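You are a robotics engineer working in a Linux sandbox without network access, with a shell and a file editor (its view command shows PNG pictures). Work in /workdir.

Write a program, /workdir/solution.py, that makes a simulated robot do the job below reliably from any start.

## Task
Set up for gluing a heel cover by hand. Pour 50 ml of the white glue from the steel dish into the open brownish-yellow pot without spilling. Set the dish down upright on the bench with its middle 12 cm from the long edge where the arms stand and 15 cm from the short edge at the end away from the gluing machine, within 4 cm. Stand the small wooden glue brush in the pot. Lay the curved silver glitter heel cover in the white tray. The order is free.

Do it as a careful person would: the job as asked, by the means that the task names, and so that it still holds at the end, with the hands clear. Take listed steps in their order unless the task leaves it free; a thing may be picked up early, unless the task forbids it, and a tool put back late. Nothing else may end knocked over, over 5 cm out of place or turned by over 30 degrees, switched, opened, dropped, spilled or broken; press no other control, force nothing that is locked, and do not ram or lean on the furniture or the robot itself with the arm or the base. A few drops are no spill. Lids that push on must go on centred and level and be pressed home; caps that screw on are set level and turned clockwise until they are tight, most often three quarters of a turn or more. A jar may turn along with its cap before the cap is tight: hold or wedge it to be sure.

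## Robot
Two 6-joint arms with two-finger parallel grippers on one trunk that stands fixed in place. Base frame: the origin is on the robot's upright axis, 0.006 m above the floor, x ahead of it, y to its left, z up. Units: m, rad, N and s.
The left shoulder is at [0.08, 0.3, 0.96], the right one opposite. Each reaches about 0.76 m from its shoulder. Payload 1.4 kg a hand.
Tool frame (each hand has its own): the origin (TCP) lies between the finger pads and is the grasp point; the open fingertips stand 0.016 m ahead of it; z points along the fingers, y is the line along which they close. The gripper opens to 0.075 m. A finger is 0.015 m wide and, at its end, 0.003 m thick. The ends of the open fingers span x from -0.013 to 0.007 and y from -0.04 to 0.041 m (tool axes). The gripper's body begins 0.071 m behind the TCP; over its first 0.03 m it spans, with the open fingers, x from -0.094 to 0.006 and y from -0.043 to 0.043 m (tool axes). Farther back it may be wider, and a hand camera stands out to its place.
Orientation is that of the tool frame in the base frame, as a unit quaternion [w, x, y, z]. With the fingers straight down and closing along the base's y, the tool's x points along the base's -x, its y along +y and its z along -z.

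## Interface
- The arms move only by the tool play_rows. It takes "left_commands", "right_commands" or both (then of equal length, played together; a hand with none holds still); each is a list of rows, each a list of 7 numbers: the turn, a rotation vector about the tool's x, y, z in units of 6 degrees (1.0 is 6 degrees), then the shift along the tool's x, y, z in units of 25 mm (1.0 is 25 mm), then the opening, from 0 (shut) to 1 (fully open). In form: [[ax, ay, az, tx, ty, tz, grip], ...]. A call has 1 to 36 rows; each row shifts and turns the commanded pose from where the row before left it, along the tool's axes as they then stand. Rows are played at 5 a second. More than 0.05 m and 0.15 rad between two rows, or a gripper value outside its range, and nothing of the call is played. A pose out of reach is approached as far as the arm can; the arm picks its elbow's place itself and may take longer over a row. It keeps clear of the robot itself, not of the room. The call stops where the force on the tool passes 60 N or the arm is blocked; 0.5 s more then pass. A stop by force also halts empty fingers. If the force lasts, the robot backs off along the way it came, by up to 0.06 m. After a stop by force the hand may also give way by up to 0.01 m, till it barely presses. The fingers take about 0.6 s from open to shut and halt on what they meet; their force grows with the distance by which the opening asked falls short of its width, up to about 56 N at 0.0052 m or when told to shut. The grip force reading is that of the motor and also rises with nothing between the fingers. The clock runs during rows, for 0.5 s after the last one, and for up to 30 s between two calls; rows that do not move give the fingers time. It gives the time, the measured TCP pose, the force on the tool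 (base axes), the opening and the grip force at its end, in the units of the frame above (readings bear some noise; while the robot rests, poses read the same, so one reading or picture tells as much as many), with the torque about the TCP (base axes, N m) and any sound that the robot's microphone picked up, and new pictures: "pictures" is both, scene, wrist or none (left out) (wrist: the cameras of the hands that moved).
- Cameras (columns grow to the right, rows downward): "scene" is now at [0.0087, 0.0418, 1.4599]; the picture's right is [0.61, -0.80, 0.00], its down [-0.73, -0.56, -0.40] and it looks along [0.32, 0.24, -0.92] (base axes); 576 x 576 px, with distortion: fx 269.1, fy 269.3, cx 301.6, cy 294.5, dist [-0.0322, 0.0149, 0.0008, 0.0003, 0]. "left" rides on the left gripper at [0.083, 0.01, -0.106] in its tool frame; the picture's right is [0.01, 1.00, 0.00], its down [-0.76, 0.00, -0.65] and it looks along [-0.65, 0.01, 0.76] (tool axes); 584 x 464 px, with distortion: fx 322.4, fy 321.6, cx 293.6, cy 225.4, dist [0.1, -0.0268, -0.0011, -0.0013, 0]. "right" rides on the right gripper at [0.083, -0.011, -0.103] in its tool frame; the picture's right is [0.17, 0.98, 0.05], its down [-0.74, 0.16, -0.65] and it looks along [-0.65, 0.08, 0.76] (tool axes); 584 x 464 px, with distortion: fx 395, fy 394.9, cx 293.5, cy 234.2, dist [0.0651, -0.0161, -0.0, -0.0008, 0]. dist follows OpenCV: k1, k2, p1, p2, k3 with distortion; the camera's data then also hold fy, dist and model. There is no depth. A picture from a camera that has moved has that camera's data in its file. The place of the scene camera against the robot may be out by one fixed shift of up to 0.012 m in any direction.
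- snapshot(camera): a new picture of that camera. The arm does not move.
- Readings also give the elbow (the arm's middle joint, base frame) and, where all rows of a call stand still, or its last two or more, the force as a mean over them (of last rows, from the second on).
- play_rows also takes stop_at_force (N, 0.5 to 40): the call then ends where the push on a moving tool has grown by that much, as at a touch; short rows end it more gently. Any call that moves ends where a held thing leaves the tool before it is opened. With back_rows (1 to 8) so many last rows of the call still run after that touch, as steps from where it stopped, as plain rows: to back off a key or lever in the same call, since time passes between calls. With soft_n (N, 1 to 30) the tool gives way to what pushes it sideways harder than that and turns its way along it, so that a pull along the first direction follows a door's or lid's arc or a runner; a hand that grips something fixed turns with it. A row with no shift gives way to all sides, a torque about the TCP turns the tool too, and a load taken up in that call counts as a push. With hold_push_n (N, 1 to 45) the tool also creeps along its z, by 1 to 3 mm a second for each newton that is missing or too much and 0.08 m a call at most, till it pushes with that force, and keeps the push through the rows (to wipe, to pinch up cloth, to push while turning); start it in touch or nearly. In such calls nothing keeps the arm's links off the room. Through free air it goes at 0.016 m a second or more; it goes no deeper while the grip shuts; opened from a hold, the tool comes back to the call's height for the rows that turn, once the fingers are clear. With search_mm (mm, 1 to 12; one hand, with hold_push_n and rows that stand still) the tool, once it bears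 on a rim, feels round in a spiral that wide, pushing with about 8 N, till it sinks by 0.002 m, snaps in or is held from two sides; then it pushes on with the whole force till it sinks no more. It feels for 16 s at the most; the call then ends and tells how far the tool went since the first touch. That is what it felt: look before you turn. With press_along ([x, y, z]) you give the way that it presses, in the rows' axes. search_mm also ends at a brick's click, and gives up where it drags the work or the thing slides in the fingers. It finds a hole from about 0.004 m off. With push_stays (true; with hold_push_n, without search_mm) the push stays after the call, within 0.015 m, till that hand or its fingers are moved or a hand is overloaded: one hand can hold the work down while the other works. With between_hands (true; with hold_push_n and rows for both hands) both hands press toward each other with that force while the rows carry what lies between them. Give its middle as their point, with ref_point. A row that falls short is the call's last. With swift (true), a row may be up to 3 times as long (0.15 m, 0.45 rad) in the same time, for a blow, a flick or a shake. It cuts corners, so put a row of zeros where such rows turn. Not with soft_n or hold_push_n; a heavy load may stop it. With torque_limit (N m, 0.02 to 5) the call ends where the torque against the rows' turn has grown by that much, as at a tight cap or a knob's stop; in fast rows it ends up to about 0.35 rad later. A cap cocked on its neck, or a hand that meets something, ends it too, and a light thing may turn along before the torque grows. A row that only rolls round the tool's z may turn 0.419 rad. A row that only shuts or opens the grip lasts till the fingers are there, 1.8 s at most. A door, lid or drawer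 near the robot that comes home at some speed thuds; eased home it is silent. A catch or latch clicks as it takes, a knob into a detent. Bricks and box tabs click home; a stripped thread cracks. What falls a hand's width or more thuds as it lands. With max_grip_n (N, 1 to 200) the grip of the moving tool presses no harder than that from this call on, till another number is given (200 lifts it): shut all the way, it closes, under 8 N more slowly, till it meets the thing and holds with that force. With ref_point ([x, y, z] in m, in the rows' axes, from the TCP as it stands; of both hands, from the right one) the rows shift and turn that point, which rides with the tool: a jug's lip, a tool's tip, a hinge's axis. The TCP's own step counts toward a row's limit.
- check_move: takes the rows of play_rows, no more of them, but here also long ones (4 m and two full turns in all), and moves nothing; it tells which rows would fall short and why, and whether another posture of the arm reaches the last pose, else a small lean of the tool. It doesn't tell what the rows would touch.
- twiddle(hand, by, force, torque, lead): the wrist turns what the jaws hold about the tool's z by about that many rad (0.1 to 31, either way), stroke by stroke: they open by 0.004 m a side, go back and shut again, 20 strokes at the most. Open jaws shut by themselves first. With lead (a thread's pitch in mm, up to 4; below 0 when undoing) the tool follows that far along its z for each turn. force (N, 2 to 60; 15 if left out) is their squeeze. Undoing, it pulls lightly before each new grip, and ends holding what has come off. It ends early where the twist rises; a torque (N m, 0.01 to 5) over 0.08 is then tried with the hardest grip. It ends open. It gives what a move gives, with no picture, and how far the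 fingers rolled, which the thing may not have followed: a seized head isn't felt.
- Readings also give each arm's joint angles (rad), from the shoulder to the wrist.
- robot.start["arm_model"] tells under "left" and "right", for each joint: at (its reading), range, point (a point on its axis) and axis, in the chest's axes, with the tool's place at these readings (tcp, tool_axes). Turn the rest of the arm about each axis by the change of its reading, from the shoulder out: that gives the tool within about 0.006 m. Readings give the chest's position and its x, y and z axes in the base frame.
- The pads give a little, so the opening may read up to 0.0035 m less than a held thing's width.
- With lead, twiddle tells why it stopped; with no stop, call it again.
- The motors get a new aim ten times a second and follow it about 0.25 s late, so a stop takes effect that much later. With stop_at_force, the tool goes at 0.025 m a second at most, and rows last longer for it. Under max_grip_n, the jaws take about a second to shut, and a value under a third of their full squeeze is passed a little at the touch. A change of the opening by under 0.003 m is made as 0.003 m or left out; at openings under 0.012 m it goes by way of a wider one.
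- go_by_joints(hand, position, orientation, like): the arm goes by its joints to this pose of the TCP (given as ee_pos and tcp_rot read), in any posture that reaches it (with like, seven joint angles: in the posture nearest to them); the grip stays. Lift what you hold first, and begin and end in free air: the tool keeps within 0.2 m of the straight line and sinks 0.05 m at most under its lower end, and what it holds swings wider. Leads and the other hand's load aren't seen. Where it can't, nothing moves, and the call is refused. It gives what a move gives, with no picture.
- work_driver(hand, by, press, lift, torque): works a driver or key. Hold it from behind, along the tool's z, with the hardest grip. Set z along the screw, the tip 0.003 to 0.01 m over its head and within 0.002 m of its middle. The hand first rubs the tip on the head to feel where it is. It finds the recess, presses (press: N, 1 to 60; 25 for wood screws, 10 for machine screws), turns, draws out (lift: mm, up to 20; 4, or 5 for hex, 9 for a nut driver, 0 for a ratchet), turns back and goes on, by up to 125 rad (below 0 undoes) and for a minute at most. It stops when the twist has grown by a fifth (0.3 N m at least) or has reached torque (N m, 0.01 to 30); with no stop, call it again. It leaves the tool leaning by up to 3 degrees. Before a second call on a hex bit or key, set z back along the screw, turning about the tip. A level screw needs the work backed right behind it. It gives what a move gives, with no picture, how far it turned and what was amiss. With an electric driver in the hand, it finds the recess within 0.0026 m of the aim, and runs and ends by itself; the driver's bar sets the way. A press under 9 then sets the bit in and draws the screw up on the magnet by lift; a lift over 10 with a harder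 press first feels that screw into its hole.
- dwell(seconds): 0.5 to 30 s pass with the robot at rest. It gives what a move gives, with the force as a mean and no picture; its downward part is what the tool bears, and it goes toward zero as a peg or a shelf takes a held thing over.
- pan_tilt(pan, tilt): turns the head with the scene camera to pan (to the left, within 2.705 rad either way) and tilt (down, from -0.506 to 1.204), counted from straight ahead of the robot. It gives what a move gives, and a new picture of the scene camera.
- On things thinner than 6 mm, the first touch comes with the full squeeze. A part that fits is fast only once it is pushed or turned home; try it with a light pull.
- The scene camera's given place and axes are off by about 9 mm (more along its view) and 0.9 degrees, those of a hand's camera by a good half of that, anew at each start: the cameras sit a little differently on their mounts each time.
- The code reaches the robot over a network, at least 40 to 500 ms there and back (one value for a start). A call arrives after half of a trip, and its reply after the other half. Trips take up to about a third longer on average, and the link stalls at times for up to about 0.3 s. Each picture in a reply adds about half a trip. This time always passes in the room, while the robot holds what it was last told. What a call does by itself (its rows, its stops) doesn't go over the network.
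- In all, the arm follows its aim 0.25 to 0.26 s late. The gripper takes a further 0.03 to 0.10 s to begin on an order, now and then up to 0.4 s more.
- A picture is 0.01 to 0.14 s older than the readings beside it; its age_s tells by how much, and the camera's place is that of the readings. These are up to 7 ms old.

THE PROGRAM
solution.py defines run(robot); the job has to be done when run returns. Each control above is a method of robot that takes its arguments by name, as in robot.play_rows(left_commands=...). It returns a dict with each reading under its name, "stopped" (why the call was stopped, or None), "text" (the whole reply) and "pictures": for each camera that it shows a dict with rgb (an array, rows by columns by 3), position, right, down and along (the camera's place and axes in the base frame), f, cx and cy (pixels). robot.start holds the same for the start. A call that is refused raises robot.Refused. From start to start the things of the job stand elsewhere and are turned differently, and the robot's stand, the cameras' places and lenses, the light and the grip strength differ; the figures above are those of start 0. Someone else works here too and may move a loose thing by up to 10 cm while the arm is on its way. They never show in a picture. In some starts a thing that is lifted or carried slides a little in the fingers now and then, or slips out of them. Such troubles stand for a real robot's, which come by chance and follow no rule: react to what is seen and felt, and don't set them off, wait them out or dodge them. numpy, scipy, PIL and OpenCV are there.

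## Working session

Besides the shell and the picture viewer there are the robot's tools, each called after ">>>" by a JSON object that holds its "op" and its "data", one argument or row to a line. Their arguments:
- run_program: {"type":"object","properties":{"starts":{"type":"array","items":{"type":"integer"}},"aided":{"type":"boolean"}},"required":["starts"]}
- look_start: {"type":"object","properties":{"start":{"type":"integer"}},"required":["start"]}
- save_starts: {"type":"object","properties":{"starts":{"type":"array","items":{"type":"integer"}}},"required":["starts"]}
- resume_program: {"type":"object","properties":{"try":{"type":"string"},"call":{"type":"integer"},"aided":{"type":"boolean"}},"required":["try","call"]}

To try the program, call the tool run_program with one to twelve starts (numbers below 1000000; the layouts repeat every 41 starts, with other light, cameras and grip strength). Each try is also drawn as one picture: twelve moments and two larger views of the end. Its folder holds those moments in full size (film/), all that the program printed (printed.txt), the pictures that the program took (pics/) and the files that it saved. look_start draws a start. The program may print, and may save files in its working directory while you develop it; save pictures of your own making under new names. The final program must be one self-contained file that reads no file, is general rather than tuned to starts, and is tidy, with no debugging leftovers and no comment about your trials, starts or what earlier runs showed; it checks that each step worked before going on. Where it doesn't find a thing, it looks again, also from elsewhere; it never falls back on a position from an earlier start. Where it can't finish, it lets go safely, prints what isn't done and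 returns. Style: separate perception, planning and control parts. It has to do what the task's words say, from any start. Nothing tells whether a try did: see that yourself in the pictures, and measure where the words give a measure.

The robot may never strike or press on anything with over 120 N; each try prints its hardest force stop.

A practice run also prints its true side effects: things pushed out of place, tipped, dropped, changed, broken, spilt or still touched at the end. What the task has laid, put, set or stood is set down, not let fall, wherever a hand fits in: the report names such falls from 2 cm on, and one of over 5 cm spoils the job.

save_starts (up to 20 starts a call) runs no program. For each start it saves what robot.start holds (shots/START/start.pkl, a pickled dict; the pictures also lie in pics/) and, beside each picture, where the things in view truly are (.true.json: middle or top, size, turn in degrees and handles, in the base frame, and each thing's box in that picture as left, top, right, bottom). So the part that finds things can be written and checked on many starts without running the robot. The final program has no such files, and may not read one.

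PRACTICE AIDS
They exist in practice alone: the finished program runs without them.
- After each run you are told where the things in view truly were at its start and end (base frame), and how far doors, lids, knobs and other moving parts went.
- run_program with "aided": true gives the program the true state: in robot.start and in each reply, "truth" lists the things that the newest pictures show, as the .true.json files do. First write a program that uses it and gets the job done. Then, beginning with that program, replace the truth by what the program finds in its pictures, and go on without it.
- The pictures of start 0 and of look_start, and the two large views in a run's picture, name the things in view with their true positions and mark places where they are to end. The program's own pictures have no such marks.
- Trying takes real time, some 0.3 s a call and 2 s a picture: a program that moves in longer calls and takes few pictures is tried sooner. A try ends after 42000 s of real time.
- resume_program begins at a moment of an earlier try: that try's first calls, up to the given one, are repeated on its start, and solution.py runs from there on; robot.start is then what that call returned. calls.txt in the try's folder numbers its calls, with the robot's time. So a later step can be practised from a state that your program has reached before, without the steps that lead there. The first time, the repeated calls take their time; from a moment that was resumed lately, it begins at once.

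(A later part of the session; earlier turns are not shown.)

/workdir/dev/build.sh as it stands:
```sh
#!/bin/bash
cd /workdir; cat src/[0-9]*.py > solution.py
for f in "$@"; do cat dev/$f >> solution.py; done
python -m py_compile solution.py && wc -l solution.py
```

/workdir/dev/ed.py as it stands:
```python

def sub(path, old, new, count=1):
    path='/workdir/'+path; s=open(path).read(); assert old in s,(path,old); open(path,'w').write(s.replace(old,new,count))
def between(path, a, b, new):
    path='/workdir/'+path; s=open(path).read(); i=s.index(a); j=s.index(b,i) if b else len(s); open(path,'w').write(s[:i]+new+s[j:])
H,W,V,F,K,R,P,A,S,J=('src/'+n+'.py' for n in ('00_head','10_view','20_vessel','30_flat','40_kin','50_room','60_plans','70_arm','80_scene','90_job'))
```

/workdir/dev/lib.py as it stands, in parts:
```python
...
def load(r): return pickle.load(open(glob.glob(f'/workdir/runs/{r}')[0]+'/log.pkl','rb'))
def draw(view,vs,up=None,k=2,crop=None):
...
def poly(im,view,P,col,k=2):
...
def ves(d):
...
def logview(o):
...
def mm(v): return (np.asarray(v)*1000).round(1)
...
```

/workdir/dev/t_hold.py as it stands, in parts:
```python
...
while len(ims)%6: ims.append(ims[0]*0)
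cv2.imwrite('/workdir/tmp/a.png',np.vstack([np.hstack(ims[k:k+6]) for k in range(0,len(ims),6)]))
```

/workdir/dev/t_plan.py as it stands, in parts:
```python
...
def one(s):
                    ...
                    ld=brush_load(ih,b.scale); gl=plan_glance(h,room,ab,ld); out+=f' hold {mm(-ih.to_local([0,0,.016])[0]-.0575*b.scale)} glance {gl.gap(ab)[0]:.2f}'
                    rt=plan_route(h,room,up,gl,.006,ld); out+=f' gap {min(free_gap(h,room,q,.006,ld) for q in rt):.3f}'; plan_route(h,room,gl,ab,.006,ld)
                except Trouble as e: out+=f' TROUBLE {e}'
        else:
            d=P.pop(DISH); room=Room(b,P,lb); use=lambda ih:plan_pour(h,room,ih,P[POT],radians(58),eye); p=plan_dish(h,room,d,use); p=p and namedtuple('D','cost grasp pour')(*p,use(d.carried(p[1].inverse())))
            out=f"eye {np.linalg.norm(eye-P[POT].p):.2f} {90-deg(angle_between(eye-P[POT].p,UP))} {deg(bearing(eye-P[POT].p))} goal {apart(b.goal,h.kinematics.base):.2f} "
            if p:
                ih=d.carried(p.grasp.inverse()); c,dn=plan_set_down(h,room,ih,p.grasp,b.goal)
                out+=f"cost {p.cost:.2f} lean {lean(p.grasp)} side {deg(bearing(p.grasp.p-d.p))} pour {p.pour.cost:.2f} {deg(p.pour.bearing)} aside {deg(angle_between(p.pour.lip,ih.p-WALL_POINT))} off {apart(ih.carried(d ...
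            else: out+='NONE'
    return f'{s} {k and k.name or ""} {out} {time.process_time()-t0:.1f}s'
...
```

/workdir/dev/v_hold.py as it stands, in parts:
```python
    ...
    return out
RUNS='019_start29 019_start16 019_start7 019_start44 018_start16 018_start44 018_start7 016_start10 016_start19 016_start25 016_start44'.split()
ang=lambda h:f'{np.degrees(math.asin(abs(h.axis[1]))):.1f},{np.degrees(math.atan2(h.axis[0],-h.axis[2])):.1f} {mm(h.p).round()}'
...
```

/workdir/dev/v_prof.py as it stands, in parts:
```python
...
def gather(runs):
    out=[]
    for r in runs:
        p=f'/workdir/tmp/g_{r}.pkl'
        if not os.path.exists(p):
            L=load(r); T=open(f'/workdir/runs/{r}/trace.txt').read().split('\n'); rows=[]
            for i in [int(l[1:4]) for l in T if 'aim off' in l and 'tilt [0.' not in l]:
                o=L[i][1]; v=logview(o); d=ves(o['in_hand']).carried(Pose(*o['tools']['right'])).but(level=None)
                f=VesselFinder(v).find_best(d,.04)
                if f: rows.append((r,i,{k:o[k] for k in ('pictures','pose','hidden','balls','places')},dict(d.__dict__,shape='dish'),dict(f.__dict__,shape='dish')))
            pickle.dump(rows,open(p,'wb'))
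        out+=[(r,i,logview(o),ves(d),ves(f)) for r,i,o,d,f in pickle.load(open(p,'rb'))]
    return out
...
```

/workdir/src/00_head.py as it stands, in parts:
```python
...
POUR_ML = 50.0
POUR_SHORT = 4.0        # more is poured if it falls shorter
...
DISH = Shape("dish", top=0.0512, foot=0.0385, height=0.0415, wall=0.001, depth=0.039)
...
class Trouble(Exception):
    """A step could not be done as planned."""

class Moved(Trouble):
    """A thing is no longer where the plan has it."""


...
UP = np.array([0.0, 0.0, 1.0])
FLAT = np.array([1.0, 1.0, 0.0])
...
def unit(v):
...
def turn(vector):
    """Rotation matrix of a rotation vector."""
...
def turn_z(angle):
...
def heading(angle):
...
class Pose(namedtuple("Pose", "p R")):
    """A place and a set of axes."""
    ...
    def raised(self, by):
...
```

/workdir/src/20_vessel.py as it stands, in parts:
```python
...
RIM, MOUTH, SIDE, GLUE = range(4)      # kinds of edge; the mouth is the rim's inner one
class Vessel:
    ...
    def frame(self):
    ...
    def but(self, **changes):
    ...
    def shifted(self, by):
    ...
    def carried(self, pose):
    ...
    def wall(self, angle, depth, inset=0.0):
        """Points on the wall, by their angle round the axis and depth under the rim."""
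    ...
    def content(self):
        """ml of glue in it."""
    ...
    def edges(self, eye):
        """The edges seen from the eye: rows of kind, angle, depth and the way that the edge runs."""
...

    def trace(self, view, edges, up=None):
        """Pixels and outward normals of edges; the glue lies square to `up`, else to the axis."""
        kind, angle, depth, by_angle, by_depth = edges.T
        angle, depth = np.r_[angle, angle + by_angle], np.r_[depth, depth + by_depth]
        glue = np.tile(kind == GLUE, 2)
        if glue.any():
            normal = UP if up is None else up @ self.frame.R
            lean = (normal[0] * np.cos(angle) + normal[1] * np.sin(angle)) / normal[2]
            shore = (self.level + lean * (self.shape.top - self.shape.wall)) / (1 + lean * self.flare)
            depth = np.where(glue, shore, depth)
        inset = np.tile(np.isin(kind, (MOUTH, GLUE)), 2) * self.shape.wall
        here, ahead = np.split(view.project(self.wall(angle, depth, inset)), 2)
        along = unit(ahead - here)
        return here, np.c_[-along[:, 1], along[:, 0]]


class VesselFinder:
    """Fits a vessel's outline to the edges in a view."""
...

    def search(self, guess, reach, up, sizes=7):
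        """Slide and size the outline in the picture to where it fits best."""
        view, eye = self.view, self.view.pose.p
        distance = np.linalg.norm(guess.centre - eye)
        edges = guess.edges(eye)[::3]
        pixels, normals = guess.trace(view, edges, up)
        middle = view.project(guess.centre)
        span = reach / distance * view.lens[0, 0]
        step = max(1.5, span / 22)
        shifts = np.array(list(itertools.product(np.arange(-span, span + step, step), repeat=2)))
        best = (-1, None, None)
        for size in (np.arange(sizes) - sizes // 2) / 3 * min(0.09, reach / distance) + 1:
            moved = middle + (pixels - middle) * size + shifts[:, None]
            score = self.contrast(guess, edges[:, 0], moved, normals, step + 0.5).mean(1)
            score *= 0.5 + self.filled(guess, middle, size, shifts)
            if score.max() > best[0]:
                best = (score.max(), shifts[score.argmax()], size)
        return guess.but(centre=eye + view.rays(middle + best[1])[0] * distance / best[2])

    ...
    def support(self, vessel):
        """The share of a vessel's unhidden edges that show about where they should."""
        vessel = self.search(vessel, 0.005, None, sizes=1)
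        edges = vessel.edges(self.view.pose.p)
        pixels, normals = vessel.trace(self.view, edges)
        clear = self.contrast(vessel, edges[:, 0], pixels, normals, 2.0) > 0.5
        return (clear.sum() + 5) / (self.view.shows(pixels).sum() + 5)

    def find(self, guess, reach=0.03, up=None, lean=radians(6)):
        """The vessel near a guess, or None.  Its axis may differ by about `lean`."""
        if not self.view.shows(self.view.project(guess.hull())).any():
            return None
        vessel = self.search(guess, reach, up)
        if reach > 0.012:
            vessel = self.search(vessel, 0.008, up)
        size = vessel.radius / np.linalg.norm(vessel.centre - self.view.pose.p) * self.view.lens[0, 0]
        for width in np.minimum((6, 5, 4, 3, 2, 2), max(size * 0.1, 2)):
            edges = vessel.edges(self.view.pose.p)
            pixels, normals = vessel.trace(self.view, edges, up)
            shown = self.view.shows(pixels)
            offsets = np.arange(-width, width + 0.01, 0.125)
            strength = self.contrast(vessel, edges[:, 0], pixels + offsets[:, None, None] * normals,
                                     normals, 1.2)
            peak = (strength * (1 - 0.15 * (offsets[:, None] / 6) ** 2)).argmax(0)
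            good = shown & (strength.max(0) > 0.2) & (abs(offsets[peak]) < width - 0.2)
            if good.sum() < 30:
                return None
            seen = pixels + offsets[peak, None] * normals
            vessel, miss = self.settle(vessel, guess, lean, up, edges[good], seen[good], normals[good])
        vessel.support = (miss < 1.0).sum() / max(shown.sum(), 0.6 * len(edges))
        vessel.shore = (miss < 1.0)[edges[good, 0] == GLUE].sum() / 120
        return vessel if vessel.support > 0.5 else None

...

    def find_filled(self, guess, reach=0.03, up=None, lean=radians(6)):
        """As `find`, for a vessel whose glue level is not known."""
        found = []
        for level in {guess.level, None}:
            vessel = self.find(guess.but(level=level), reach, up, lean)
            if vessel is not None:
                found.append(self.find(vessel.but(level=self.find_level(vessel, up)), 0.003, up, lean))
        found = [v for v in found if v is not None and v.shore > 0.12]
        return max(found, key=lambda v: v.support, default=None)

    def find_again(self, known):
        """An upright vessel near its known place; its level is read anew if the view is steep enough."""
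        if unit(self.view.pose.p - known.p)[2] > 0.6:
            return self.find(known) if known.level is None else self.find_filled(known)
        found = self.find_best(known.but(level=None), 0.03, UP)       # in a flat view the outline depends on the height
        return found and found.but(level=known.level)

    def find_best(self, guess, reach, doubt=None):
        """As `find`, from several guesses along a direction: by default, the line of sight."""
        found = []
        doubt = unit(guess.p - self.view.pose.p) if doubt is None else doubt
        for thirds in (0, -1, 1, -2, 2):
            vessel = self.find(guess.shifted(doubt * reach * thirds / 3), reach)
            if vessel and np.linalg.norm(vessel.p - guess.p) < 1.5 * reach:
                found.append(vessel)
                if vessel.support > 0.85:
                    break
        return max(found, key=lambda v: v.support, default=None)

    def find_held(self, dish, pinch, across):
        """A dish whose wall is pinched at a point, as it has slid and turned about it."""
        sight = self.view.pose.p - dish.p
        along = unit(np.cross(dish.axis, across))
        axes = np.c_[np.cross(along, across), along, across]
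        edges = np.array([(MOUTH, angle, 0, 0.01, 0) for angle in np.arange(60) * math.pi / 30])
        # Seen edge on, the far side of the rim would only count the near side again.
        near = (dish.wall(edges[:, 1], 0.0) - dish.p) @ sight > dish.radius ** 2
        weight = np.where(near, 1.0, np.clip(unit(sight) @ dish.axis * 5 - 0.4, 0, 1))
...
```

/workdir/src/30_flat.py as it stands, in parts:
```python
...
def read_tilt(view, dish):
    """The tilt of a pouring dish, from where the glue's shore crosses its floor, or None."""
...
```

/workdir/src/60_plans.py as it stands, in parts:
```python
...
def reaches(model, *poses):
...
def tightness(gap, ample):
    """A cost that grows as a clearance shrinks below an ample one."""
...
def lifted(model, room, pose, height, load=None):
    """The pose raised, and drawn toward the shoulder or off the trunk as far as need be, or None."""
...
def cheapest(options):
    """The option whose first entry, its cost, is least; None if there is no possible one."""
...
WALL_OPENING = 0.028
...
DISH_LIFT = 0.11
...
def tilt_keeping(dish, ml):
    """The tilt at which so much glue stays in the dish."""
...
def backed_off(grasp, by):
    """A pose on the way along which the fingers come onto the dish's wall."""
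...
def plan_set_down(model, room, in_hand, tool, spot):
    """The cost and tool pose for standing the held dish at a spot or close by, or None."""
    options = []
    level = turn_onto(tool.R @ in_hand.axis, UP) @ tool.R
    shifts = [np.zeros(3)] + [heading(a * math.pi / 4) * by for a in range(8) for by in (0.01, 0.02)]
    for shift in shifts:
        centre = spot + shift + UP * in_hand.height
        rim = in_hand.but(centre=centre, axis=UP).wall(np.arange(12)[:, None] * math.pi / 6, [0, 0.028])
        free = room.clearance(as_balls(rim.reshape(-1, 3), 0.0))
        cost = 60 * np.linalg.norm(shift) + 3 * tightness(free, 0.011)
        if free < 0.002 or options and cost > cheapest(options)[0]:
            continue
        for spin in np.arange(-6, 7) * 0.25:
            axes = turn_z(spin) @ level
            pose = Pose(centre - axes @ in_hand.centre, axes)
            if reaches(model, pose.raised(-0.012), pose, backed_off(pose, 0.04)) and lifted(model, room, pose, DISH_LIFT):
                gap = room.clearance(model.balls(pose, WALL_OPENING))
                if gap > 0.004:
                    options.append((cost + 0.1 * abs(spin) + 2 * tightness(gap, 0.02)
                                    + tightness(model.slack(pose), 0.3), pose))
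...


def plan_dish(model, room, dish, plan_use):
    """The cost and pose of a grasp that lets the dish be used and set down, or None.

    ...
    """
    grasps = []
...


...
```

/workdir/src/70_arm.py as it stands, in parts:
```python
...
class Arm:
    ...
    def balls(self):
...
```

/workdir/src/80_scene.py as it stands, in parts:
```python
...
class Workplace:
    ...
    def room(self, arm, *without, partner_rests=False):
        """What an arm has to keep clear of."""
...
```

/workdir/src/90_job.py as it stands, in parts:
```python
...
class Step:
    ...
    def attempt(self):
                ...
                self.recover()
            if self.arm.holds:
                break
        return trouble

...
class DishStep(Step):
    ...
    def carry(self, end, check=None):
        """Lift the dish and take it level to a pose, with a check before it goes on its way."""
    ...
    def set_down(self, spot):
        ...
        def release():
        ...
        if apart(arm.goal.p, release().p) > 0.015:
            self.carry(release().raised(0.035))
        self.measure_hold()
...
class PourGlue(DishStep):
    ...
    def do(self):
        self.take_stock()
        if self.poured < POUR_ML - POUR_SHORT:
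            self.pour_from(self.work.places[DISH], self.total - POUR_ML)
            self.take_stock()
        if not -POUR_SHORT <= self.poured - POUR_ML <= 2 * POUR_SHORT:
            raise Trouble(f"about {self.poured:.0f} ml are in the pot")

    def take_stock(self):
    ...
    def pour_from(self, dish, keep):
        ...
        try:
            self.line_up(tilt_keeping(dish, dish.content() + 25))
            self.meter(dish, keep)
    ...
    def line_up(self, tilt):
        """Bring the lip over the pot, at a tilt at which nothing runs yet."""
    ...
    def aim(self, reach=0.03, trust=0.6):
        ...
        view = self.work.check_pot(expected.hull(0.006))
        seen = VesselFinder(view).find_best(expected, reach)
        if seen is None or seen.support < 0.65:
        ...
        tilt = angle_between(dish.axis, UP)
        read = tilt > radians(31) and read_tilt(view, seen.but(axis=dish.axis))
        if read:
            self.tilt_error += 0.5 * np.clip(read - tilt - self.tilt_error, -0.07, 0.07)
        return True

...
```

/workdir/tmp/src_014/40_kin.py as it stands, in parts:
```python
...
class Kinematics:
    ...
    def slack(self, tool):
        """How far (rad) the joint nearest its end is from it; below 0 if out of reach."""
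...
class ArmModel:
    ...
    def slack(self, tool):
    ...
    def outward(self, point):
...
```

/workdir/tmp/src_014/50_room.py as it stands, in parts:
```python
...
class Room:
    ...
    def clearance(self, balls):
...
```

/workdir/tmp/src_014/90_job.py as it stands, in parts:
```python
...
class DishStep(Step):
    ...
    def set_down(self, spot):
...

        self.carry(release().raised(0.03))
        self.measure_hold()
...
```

```bash
cd /workdir/dev && python - <<'E'
from ed import *
between(K,'    def slack(self, tool):\n        """How far','class ArmModel:','''    def slack(self, tool):
        """How far (rad) the joint nearest its end is from it; below 0 if out of reach.

        A nearly straight elbow counts by the reach that it has left, a decimetre for a radian.
        """
        angles = self.angles(tool)
        if angles is None:
            return -1.0
        stretch = sum(self.lengths[1:3]) * (math.cos(self.low[2] / 2) - math.cos(angles[2] / 2)) / 0.1
        return min((angles - self.low).min(), (self.high - angles).min(), stretch)


''')
E
sed -i 's/off {apart(ih.carried(dn).p,b.goal):.2f}"/off {apart(ih.carried(dn).p,b.goal):.2f} slack {h.slack(p.grasp):.2f} {h.slack(dn):.2f}"/' t_plan.py
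export OMP_NUM_THREADS=1; python t_plan.py dish; python t_plan.py cover | grep -c NONE;  python t_plan.py brush | grep -E "NONE|TROUBLE"
cat > t_x.py <<'E'
from lib import *
L=load('019_start7')
for i in (186,187,188):
    o=L[i][1]; print(i,o['control'],o['stack'],o['last']['right_joint angles'])
print(L[0][1]['arm_model']['right']['range'])
E
python t_x.py
```

```text
0  eye 0.37 57 107 goal 0.65 cost 1.48 lean 42 side -141 pour 0.93 150 aside 34 off 0.00 slack 1.17 0.48 4.1s
1  eye 0.37 57 104 goal 0.57 cost 1.45 lean 26 side -168 pour 1.18 165 aside 67 off 0.00 slack 0.63 0.77 2.8s
2  eye 0.37 57 107 goal 0.63 cost 1.65 lean 33 side -139 pour 1.25 150 aside 51 off 0.00 slack 1.19 0.42 4.5s
3  eye 0.37 57 111 goal 0.73 cost 2.90 lean 51 side -127 pour 0.84 135 aside 34 off 0.01 slack 0.64 0.07 0.9s
4  eye 0.37 57 99 goal 0.59 cost 1.54 lean 42 side -96 pour 0.99 135 aside 34 off 0.00 slack 0.80 0.31 3.4s
5  eye 0.37 57 113 goal 0.69 cost 2.20 lean 51 side -142 pour 1.07 135 aside 34 off 0.00 slack 0.56 0.26 2.0s
6  eye 0.37 57 99 goal 0.60 cost 1.58 lean 26 side -138 pour 1.30 165 aside 67 off 0.00 slack 1.23 0.27 2.8s
7  eye 0.37 57 107 goal 0.64 cost 1.51 lean 33 side -154 pour 1.11 150 aside 67 off 0.00 slack 0.87 0.38 3.9s
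8  eye 0.37 57 106 goal 0.60 cost 1.49 lean 26 side -138 pour 1.22 165 aside 67 off 0.00 slack 0.89 0.42 3.5s
9  eye 0.37 57 109 goal 0.60 cost 1.83 lean 33 side -125 pour 1.42 150 aside 51 off 0.00 slack 1.12 0.62 3.9s
10  eye 0.37 57 105 goal 0.61 cost 1.87 lean 42 side -126 pour 1.32 150 aside 34 off 0.00 slack 1.23 0.77 3.1s
11  eye 0.37 57 108 goal 0.66 cost 1.58 lean 42 side -126 pour 1.03 150 aside 51 off 0.00 slack 1.22 0.31 5.2s
12  eye 0.37 57 105 goal 0.57 cost 1.45 lean 26 side -168 pour 1.18 165 aside 67 off 0.00 slack 0.59 0.86 2.7s
13  eye 0.37 57 105 goal 0.62 cost 1.51 lean 33 side -155 pour 1.10 165 aside 51 off 0.00 slack 0.88 0.59 4.2s
14  eye 0.37 57 109 goal 0.64 cost 1.68 lean 33 side -124 pour 1.24 150 aside 51 off 0.00 slack 0.66 0.35 3.2s
15  eye 0.37 57 109 goal 0.67 cost 1.88 lean 42 side -126 pour 1.29 150 aside 34 off 0.00 slack 1.13 0.26 2.3s
16  eye 0.37 57 103 goal 0.62 cost 1.51 lean 33 side -139 pour 1.11 165 aside 51 off 0.00 slack 0.78 0.48 4.7s
17  eye 0.37 57 108 goal 0.65 cost 1.83 lean 42 side -126 pour 1.29 150 aside 51 off 0.00 slack 0.79 0.46 3.1s
18  eye 0.37 57 105 goal 0.61 cost 1.45 lean 26 side -138 pour 1.18 165 aside 67 off 0.00 slack 0.47 0.31 3.5s
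19  eye 0.37 57 104 goal 0.64 cost 1.60 lean 42 side -156 pour 1.06 135 aside 34 off 0.00 slack 0.95 0.59 4.3s
20  eye 0.37 57 100 goal 0.55 cost 1.45 lean 26 side -153 pour 1.18 165 aside 67 off 0.00 slack 1.03 0.93 4.0s
21  eye 0.37 57 125 goal 0.61 cost 2.24 lean 42 side -126 pour 1.70 165 aside 51 off 0.00 slack 1.04 0.70 3.9s
22  eye 0.37 57 89 goal 0.31 cost 1.93 lean 20 side -167 pour 1.79 180 aside 67 off 0.00 slack 0.53 0.56 1.9s
23  eye 0.37 57 113 goal 0.70 cost 1.62 lean 51 side -112 pour 0.84 135 aside 34 off 0.00 slack 1.03 0.23 2.4s
24  eye 0.37 57 100 goal 0.61 cost 1.59 lean 42 side -126 pour 1.04 135 aside 34 off 0.00 slack 1.29 0.73 2.9s
25  eye 0.37 57 110 goal 0.67 cost 1.54 lean 42 side -126 pour 0.99 150 aside 50 off 0.00 slack 0.88 0.27 2.9s
26  eye 0.37 57 110 goal 0.64 cost 1.46 lean 42 side -111 pour 0.92 150 aside 34 off 0.00 slack 0.69 0.35 2.9s
27  eye 0.37 57 111 goal 0.64 cost 1.54 lean 33 side -154 pour 1.13 150 aside 67 off 0.00 slack 0.94 0.35 4.6s
28  eye 0.37 57 91 goal 0.34 cost 1.86 lean 17 side -165 pour 1.86 165 aside 67 off 0.00 slack 0.66 0.71 2.2s
29  eye 0.37 57 98 goal 0.60 cost 1.35 lean 20 side -167 pour 1.21 180 aside 67 off 0.00 slack 0.49 0.54 2.1s
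30  eye 0.37 57 109 goal 0.61 cost 1.63 lean 26 side 177 pour 1.36 150 aside 67 off 0.00 slack 0.32 0.36 4.7s
31  eye 0.37 57 105 goal 0.60 cost 1.45 lean 26 side -138 pour 1.18 165 aside 67 off 0.00 slack 0.74 0.44 3.6s
32  eye 0.37 57 102 goal 0.54 cost 1.39 lean 26 side -168 pour 1.12 180 aside 67 off 0.00 slack 0.72 0.96 3.8s
33  eye 0.37 57 106 goal 0.59 cost 1.56 lean 26 side 177 pour 1.29 165 aside 67 off 0.00 slack 0.39 0.48 3.6s
34  eye 0.37 57 102 goal 0.56 cost 1.39 lean 26 side 177 pour 1.12 180 aside 67 off 0.00 slack 0.46 0.55 4.2s
35  eye 0.37 57 104 goal 0.58 cost 1.45 lean 26 side -138 pour 1.18 165 aside 67 off 0.00 slack 1.12 0.57 3.1s
36  eye 0.37 57 101 goal 0.61 cost 1.70 lean 26 side 162 pour 1.43 150 aside 67 off 0.00 slack 0.36 0.36 3.6s
37  eye 0.37 57 137 goal 0.73 cost 5.46 lean 51 side -127 pour 3.15 150 aside 50 off 0.02 slack 0.20 0.16 0.8s
38  eye 0.37 57 97 goal 0.61 cost 1.42 lean 33 side -124 pour 1.01 135 aside 51 off 0.00 slack 1.21 0.32 2.3s
39  eye 0.37 57 98 goal 0.59 cost 1.52 lean 26 side -108 pour 1.22 180 aside 50 off 0.00 slack 0.70 0.29 1.7s
0
186 snapshot check_hold/g/measure_hold/g/look/call [0.147, 0.771, 0.0, 1.405, 0.656, 1.511, -1.672]
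187 play_rows carry/g/follow/g/play/call [0.129, 0.744, 0.0, 1.061, 1.073, 1.429, -1.67]
188 snapshot set_down/g/measure_hold/g/look/call [0.129, 0.744, 0.0, 1.061, 1.073, 1.429, -1.67]
[[-2.58309, 3.01942], [-1.53589, 2.05949], [0.0, 0.0], [0.03491, 3.05433], [-1.53589, 1.53589], [0.03491, 3.10669], [-2.05949, 2.05949]]
```

```bash
cd /workdir/dev && python - <<'E'
from ed import *
between(P,'        for spin in np.arange(-6, 7) * 0.25:','def plan_dish(','''        for lean, spin in itertools.product((0, 0.06, 0.12), np.arange(-6, 7) * 0.25):
            if options and cost + 20 * lean > cheapest(options)[0]:
                break
            axes = turn(np.cross(heading(model.outward(spot)), UP) * lean) @ turn_z(spin) @ level
            pose = Pose(centre + UP * lean * DISH.foot - axes @ in_hand.centre, axes)
            if reaches(model, pose.raised(-0.012), pose.raised(0.03), backed_off(pose, 0.04)) \\
                    and lifted(model, room, pose, DISH_LIFT):
                gap = room.clearance(model.balls(pose, WALL_OPENING))
                if gap > 0.004:
                    options.append((cost + 20 * lean + 0.1 * abs(spin) + 2 * tightness(gap, 0.02)
                                    + tightness(model.slack(pose), 0.3), pose))
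    return cheapest(options)


''')
sub(J,'self.carry(release().raised(0.035))','self.carry(release().raised(0.03))')
E
export OMP_NUM_THREADS=1; python t_plan.py dish | awk '$7>0.66'
cat > t_x.py <<'E'
from lib import *
L=load('019_start44'); ims=[]
for i in (70,82,94,97):
    o=L[i][1]; v=logview(o); k=ves(o['places']['dish']); F=VesselFinder(v); out=[]
    for th in (0,-1,1,-2,2):
        f=F.find(k.but(level=None).shifted(UP*.01*th),.03); out.append(f); print(i,th,f and (round(f.support,2),mm(f.p-k.p),np.degrees(f.axis[:2]).round(1)))
    print('elev',unit(v.pose.p-k.p)[2])
    im=draw(v,[F.find_again(k)],k=1); poly(im,v,k.wall(np.linspace(0,6.3,60),0.),(0,0,255),1); ims.append(im)
cv2.imwrite('/workdir/tmp/a.png',np.vstack([np.hstack(ims[:2]),np.hstack(ims[2:])]))
E
python t_x.py
```

```text
3  eye 0.37 57 111 goal 0.73 cost 3.10 lean 51 side -127 pour 0.84 135 aside 34 off 0.02 slack 0.64 0.17 1.6s
5  eye 0.37 57 113 goal 0.69 cost 2.20 lean 51 side -142 pour 1.07 135 aside 34 off 0.00 slack 0.56 0.26 2.6s
15  eye 0.37 57 109 goal 0.67 cost 1.88 lean 42 side -126 pour 1.29 150 aside 34 off 0.00 slack 1.13 0.26 4.1s
23  eye 0.37 57 113 goal 0.70 cost 1.62 lean 51 side -112 pour 0.84 135 aside 34 off 0.00 slack 1.03 0.23 4.5s
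25  eye 0.37 57 110 goal 0.67 cost 1.54 lean 42 side -126 pour 0.99 150 aside 50 off 0.00 slack 0.88 0.27 3.9s
37  eye 0.37 57 137 goal 0.73 cost 5.46 lean 51 side -127 pour 3.15 150 aside 50 off 0.02 slack 0.20 0.16 0.9s
70 0 None
70 -1 (np.float64(0.57), array([33.9,  3.2,  1.8]), array([-0.9,  2.1]))
70 1 None
70 -2 None
70 2 (np.float64(0.52), array([12.2, -5.3,  7. ]), array([-0.2,  1. ]))
elev 0.25158912261354227
82 0 (np.float64(0.62), array([23.6, 14.9, -4.8]), array([-4.6, -0.4]))
82 -1 (np.float64(0.63), array([23.3, 14.5, -4.6]), array([-4.7, -0.4]))
82 1 (np.float64(0.56), array([12.4, -2.7,  4.8]), array([-2.5, -2.2]))
82 -2 None
82 2 (np.float64(0.52), array([12.5, -1. ,  6.7]), array([0.9, 1.2]))
elev 0.25797783629947213
94 0 (np.float64(0.56), array([-14.9, -12.8,   8.4]), array([-2.1,  0.2]))
94 -1 (np.float64(0.59), array([26. , 19.9, -9.4]), array([-4.5, -0.8]))
94 1 (np.float64(0.51), array([12. , -2.3,  2.6]), array([-2.6, -2.4]))
94 -2 None
94 2 None
elev 0.2558372437051989
97 0 (np.float64(0.9), array([-1.2,  0.5,  1.5]), array([0.1, 0.1]))
97 -1 (np.float64(0.89), array([-1.2,  0.6,  1.5]), array([0.1, 0.1]))
97 1 (np.float64(0.91), array([-1.2,  0.5,  1.5]), array([0.1, 0.1]))
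97 -2 (np.float64(0.72), array([10.4, 18.2, -4.2]), array([-0.7, -1.5]))
97 2 (np.float64(0.9), array([-1.2,  0.5,  1.5]), array([0.1, 0.1]))
elev 0.2560257670442128
```

View /workdir/tmp/a.png

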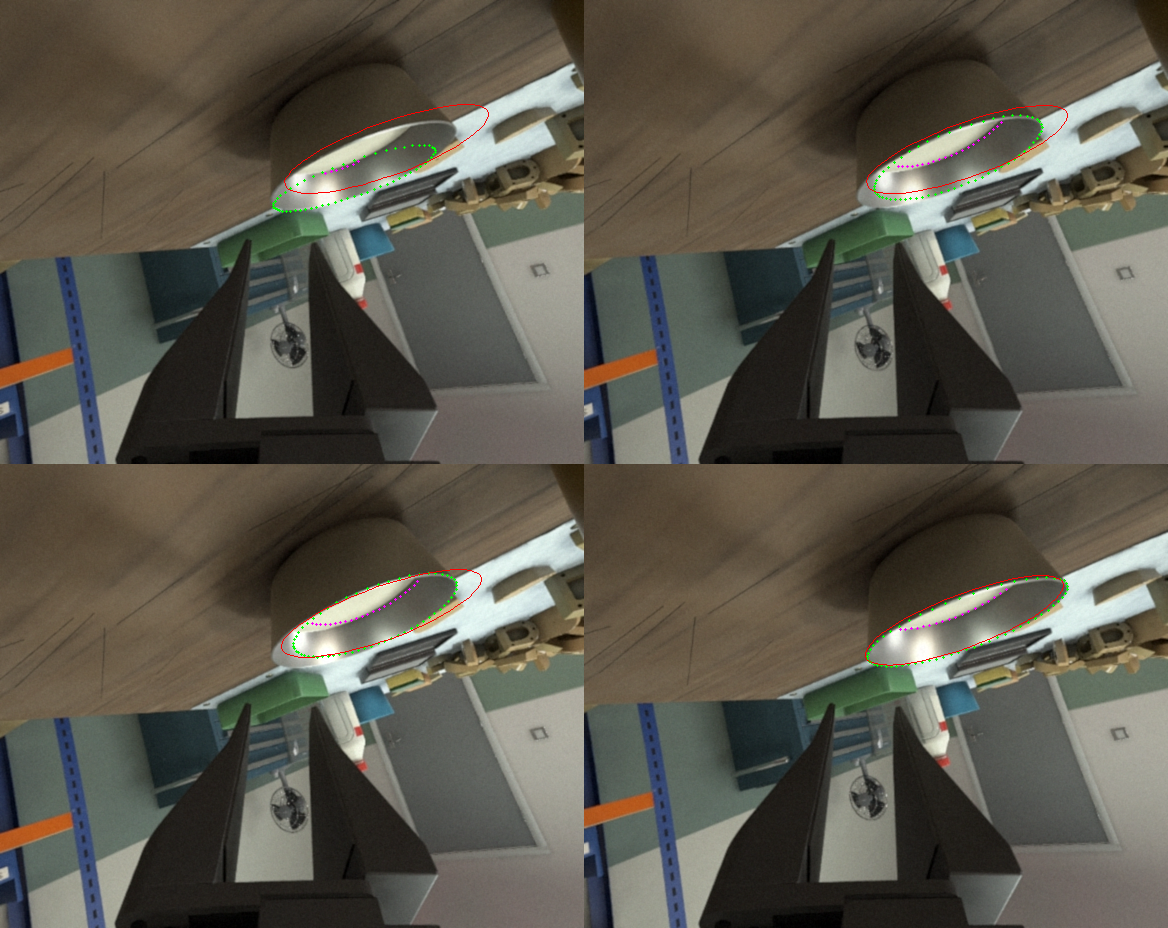

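```bash
cd /workdir/dev && export OMP_NUM_THREADS=1; cat > t_x.py <<'E'
from lib import *
L=load('019_start44'); ims=[]
for i in (70,82,94,97,102):
    o=L[i][1]; v=logview(o); k=ves(o['places']['dish']); F=VesselFinder(v); s=unit((v.pose.p-k.p)*FLAT)
    for lev in (None,k.level):
        t=time.process_time()
        print(i,lev is not None,[[(lambda f:f and float(round(f.support,2)))(F.find(k.but(level=lev,axis=turn(s*ro)@UP).shifted(UP*.01*th),.03)) for th in (-2,-1,0,1,2)] for ro in (-.08,0,.08)],round(time.process_time()-t,1))
E
python t_x.py
```

```text
70 False [[None, None, 0.53, 0.54, None], [None, 0.57, None, None, 0.52], [None, 0.89, 0.88, 0.88, 0.87]] 4.4
70 True [[0.54, 0.52, None, None, None], [0.78, 0.84, 0.55, 0.54, 0.55], [0.7, 0.91, 0.9, 0.91, 0.91]] 4.8
82 False [[None, None, None, None, None], [None, 0.63, 0.62, 0.56, 0.52], [None, 0.66, 0.92, 0.9, 0.9]] 4.8
82 True [[0.53, None, None, None, None], [0.62, 0.65, 0.62, None, 0.61], [0.91, 0.91, 0.9, 0.91, 0.89]] 5.1
94 False [[None, None, None, None, None], [None, 0.59, 0.56, 0.51, None], [0.63, 0.86, 0.88, 0.88, 0.87]] 4.2
94 True [[None, None, None, None, None], [0.68, 0.64, 0.6, None, 0.62], [0.79, 0.89, 0.88, 0.88, 0.88]] 5.0
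97 False [[0.59, 0.62, None, 0.59, None], [0.72, 0.89, 0.9, 0.91, 0.9], [0.54, 0.9, 0.57, None, 0.72]] 4.2
97 True [[0.93, 0.72, 0.58, 0.57, 0.6], [0.92, 0.92, 0.92, 0.91, 0.9], [0.54, 0.7, 0.58, 0.93, 0.7]] 4.2
102 False [[None, 0.51, 0.56, 0.55, None], [0.52, None, 0.85, None, None], [None, None, None, None, 0.51]] 5.2
102 True [[None, 0.51, 0.56, 0.55, None], [None, None, 0.85, None, None], [None, None, None, None, 0.51]] 5.1
```

```bash
cd /workdir/dev && python - <<'E'
from ed import *
between(V,'    def find_again(self','    def find_held(self','''    def find_again(self, known):
        """An upright vessel near its known place; its level is read anew if the view is steep enough."""
        sight = unit(self.view.pose.p - known.p)
        if sight[2] > 0.6:
            return self.find(known) if known.level is None else self.find_filled(known)
        # In a flat view the outline depends much on the camera's height and roll.
        found = self.find_best(known.shifted(UP * rise).but(axis=turn(sight * FLAT * roll) @ UP)
                               for rise in (0, -0.014, 0.014) for roll in (0, -0.07, 0.07))
        return found and found.but(level=known.level)

    def find_best(self, guesses, reach=0.03):
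        """As `find`, from several guesses."""
        found = []
        for guess in guesses:
            vessel = self.find(guess, reach)
            if vessel and np.linalg.norm(vessel.p - guess.p) < 1.5 * reach:
                found.append(vessel)
                if vessel.support > 0.85:
                    break
        return max(found, key=lambda v: v.support, default=None)

    def find_afar(self, guess, reach):
        """As `find`, if the vessel's distance is in doubt too."""
        sight = unit(guess.p - self.view.pose.p)
        return self.find_best((guess.shifted(sight * reach * share) for share in (0, -0.4, 0.4)), reach)

''')
sub(J,'VesselFinder(view).find_best(expected, reach)','VesselFinder(view).find_afar(expected, reach)')
# the glue's surface is only traced in upright vessels
s=open('/workdir/'+V).read()
for a,b in [('''    def trace(self, view, edges, up=None):
        """Pixels and outward normals of edges; the glue lies square to `up`, else to the axis."""''','''    def trace(self, view, edges):
        """Pixels and outward normals of edges."""'''),
('''        glue = np.tile(kind == GLUE, 2)
        if glue.any():
            normal = UP if up is None else up @ self.frame.R
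            lean = (normal[0] * np.cos(angle) + normal[1] * np.sin(angle)) / normal[2]
            shore = (self.level + lean * (self.shape.top - self.shape.wall)) / (1 + lean * self.flare)
            depth = np.where(glue, shore, depth)
''','''        depth = np.where(np.tile(kind == GLUE, 2), self.level or 0.0, depth)
'''),
('def search(self, guess, reach, up, sizes=7)','def search(self, guess, reach, sizes=7)'),
('self.search(vessel, 0.005, None, sizes=1)','self.search(vessel, 0.005, sizes=1)'),
('def find(self, guess, reach=0.03, up=None, lean=radians(6)):\n        """The vessel near a guess, or None.  Its axis may differ by about `lean`."""','def find(self, guess, reach=0.03):\n        """The vessel near a guess, or None."""'),
('def find_filled(self, guess, reach=0.03, up=None, lean=radians(6))','def find_filled(self, guess, reach=0.03)'),
('guess, lean, up, edges','guess, edges'),(', up, lean)',')'),(', up=None)',')'),(', up)',')'),('/ lean,','/ radians(6),')]:
    assert a in s,a; s=s.replace(a,b)
open('/workdir/'+V,'w').write(s)
E
grep -n "\bup\b\|lean" ../src/20_vessel.py
```

```text
(no output)
```

```bash
cd /workdir/dev && python - <<'E'
from ed import *
sub(J,'self.line_up(tilt_keeping(dish, dish.content() + 25))','self.line_up(max(tilt_keeping(dish, dish.content()) - radians(10), 0.0))')
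sub(J,'''        if not -POUR_SHORT <= self.poured - POUR_ML <= 2 * POUR_SHORT:
            raise Trouble(f"about {self.poured:.0f} ml are in the pot")
''','''        if self.poured < POUR_ML - POUR_SHORT:
            raise Trouble(f"only about {self.poured:.0f} ml are in the pot")
        if self.poured > POUR_ML + 2 * POUR_SHORT:
            raise PastMending(f"about {self.poured:.0f} ml are in the pot")
''')
sub(J,'''            if self.arm.holds:
                break
        return trouble''','''            if self.arm.holds or isinstance(trouble, PastMending):
                break
        return trouble''')
sub(H,'''class Moved(Trouble):''','''class PastMending(Trouble):
    """Another try wouldn't help."""


class Moved(Trouble):''')
sub(J,'''        read = tilt > radians(31) and read_tilt(view, seen.but(axis=dish.axis))
        if read:
            self.tilt_error += 0.5 * np.clip(read - tilt - self.tilt_error, -0.07, 0.07)
''','''        read = self.tipped and read_tilt(view, seen.but(axis=dish.axis))
        if read and read > radians(31):     # before that, too little of the floor is bare
            self.tilt_error += 0.7 * np.clip(read - tilt - self.tilt_error, -0.04, 0.12)
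''')
E
sed -i 's/hook(VesselFinder, .find_best.,/hook(VesselFinder, "find_afar",/' trace.py; sed -i 's/find_best(d,.04)/find_afar(d,.04)/' v_prof.py v_gauge.py
export OMP_NUM_THREADS=1; cat > t_x.py <<'E'
from lib import *
L=load('019_start44')
for i in (70,82,94,97,102,60,159):
    o=L[i][1]; v=logview(o); k=ves(o['places']['dish']); t=time.process_time(); f=VesselFinder(v).find_again(k); print(i,f and (round(f.support,2),mm(f.p-k.p),f.level),round(time.process_time()-t,1))
for r in ('019_start44','019_start7','019_start29'):
  L=load(r)
  i=[int(l[1:4]) for l in open(f'/workdir/runs/{r}/trace.txt') if 'aim off' in l][0]; o=L[i][1]; v=logview(o); d=ves(o['in_hand']).carried(Pose(*o['tools']['right'])).but(level=None); f=VesselFinder(v).find_afar(d,.045); print(f.support,mm(f.p-d.p))
E
python t_x.py; grep -h "pot support" ../runs/019*/trace.txt; awk '{n=substr($0,2,3)+0} n>=8&&n<=112' ../runs/019_start29/trace.txt | cut -c1-170
```

```text
70 (np.float64(0.91), array([11.7, -5.6,  3.3]), np.float64(0.023029846081785172)) 0.9
82 (np.float64(0.91), array([ 9.7, -3.8,  2.4]), np.float64(0.023195259729736708)) 1.0
94 (np.float64(0.88), array([ 8.4, -3.9,  0.2]), np.float64(0.023201793446017884)) 1.1
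97 (np.float64(0.92), array([-1.2,  0.5,  1.5]), np.float64(0.022299870058031763)) 0.2
102 (np.float64(0.85), array([-0.4, -0.2, -0.9]), np.float64(0.022299870058031763)) 0.2
60 (np.float64(0.97), array([-3.5,  2. , -0.9]), np.float64(0.023029846081785172)) 0.7
159 (np.float64(0.91), array([-18.9,  15.6,  -6.4]), np.float64(0.03204970628574315)) 0.8
0.8416666666666667 [-2.6 17.2  5.9]
0.8 [-0.1  1.2  1. ]
0.897196261682243 [14.1 -1.2  1.9]
[109  189.2] pot support 0.78
[111  193.6] pot support 0.76
[139  272.7] pot support 0.8
[ 97  165.9] pot support 0.67
[  9   31.6] note tray [0.196 0.098 0.736] d 0.34 yaw -41  1.00/0.62 1.00/0.62 err [  3.9  -5.4 -12.5] 
[  9   31.6] cover share 0.0
[ 11   36.0] note heel cover [ 0.377 -0.007  0.722] d 0.28 yaw -109  1.05/0.80 1.05/0.80 err [ 15.1  -3.5 -12.3] 
[ 11   36.0] plan_cover (2.21, 19, False) 1.2s
[ 15   43.1] note heel cover [ 0.386 -0.016  0.722] d 0.17 yaw -109  1.09/0.80 1.09/0.80 err [ 24.1 -13.4 -12.3] 
[ 17   45.0] note heel cover [ 0.387 -0.018  0.722] d 0.16 yaw -109  1.10/0.81 1.10/0.81 err [ 24.9 -14.8 -12.3] 
[ 23   52.6] touch_down True right lag [0.4 0.7 4.7] z 31.6 Fz 1.7 M 0.01 g 60.0 0.2
[ 26   54.9] note heel cover [ 0.372 -0.011  0.722] d 0.15 yaw -109  0.98/0.84 0.98/0.84 err [ 10.1  -8.  -12.3] 
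[ 29   57.7] note heel cover [ 0.371 -0.011  0.722] d 0.16 yaw -109  0.98/0.84 0.98/0.84 err [  9.3  -7.7 -12.3] 
[ 36   66.7] touch_down True right lag [ 0.6 -1.   5. ] z 15.8 Fz 1.1 M 0.02 g 60.0 0.0
[ 36   66.7] landed [  0.   0. -14.] [[2.2, 0.6, -1.2]]
[ 42   73.6] press_evenly None right lag [ 3.5  1.  29.2] z 14.9 Fz 14.7 M 0.01 g 60.0 0.5
[ 49   82.2] set_grip None right lag [13.9  9.1 28.6] z 14.3 Fz 10.4 M -0.08 g 0.0 40.5
[ 50   85.3] !! do Trouble the cover slides away under the fingers
[ 50   85.3] RECOVER Trouble('the cover slides away under the fingers')
[ 50   85.3] ===== laying the heel cover in the tray
[ 50   85.3] plan_cover (2.2, 19, False) 1.4s
[ 50   85.3] plan_cover (2.25, 19, False) 0.9s
[ 52   90.5] note tray [0.191 0.099 0.736] d 0.34 yaw -40  0.99/0.68 0.99/0.68 err [ -1.3  -4.3 -12.5] 
[ 52   90.5] cover share 0.03
[ 54   94.9] note heel cover [0.395 0.01  0.722] d 0.29 yaw -133  0.99/0.81 1.00/0.11 err [  6.4 -11.1 -13.3] 
[ 54   94.9] plan_cover (2.29, 0, False) 1.8s
[ 58  102.8] note heel cover [0.398 0.012 0.722] d 0.17 yaw -134  0.99/0.77 0.99/0.77 err [  8.6  -9.2 -13.3] 
[ 65  112.0] touch_down True right lag [ 0.7 -0.8  4.8] z 17.8 Fz 1.2 M 0.06 g 60.0 0.0
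[ 65  112.0] landed [  0.    0.  -14.8] [[2.2, 0.6, -1.2], [2.2, 0.6, -1.2]]
[ 72  120.0] press_evenly None right lag [ 1.9 -0.4 29. ] z 15.2 Fz 9.6 M -0.04 g 60.0 0.2
[ 79  136.9] set_grip None right lag [ 7.7  2.7 29. ] z 15.2 Fz 9.3 M 0.05 g 2.6 15.4
[ 84  145.8] not seen tray
[ 84  145.8] !! home_in Moved the tray is not where it was
[ 87  151.8] note tray [0.2   0.09  0.736] d 0.34 yaw -40  0.97/0.72 0.97/0.72 err [  8.2 -12.7 -12.5] 
[ 93  161.1] note tray [0.198 0.097 0.736] d 0.21 yaw -41  0.98/0.51 0.98/0.51 err [  5.7  -5.8 -12.5] 
[ 96  163.8] note tray [0.195 0.099 0.736] d 0.2 yaw -40  1.00/0.48 1.00/0.48 err [  3.1  -3.8 -12.5] 
[105  176.0] touch_down True right lag [ 1.5 -0.8  4.9] z 24.6 Fz 1.7 M -0.01 g 2.6 15.4
[109  180.0] set_grip None right lag [-2.   1.3  4.4] z 30.1 Fz 0.5 M -0.03 g 41.2 0.0
[112  186.5] note tray [0.191 0.1   0.736] d 0.34 yaw -40  1.00/0.67 1.00/0.67 err [ -0.7  -3.5 -12.5] 
[112  186.5] cover share 0.44
[112  186.5] ===== pouring 50 ml of glue into the pot
```

```bash
cd /workdir && dev/build.sh shim.py trace.py
```

```text
2362 solution.py
```

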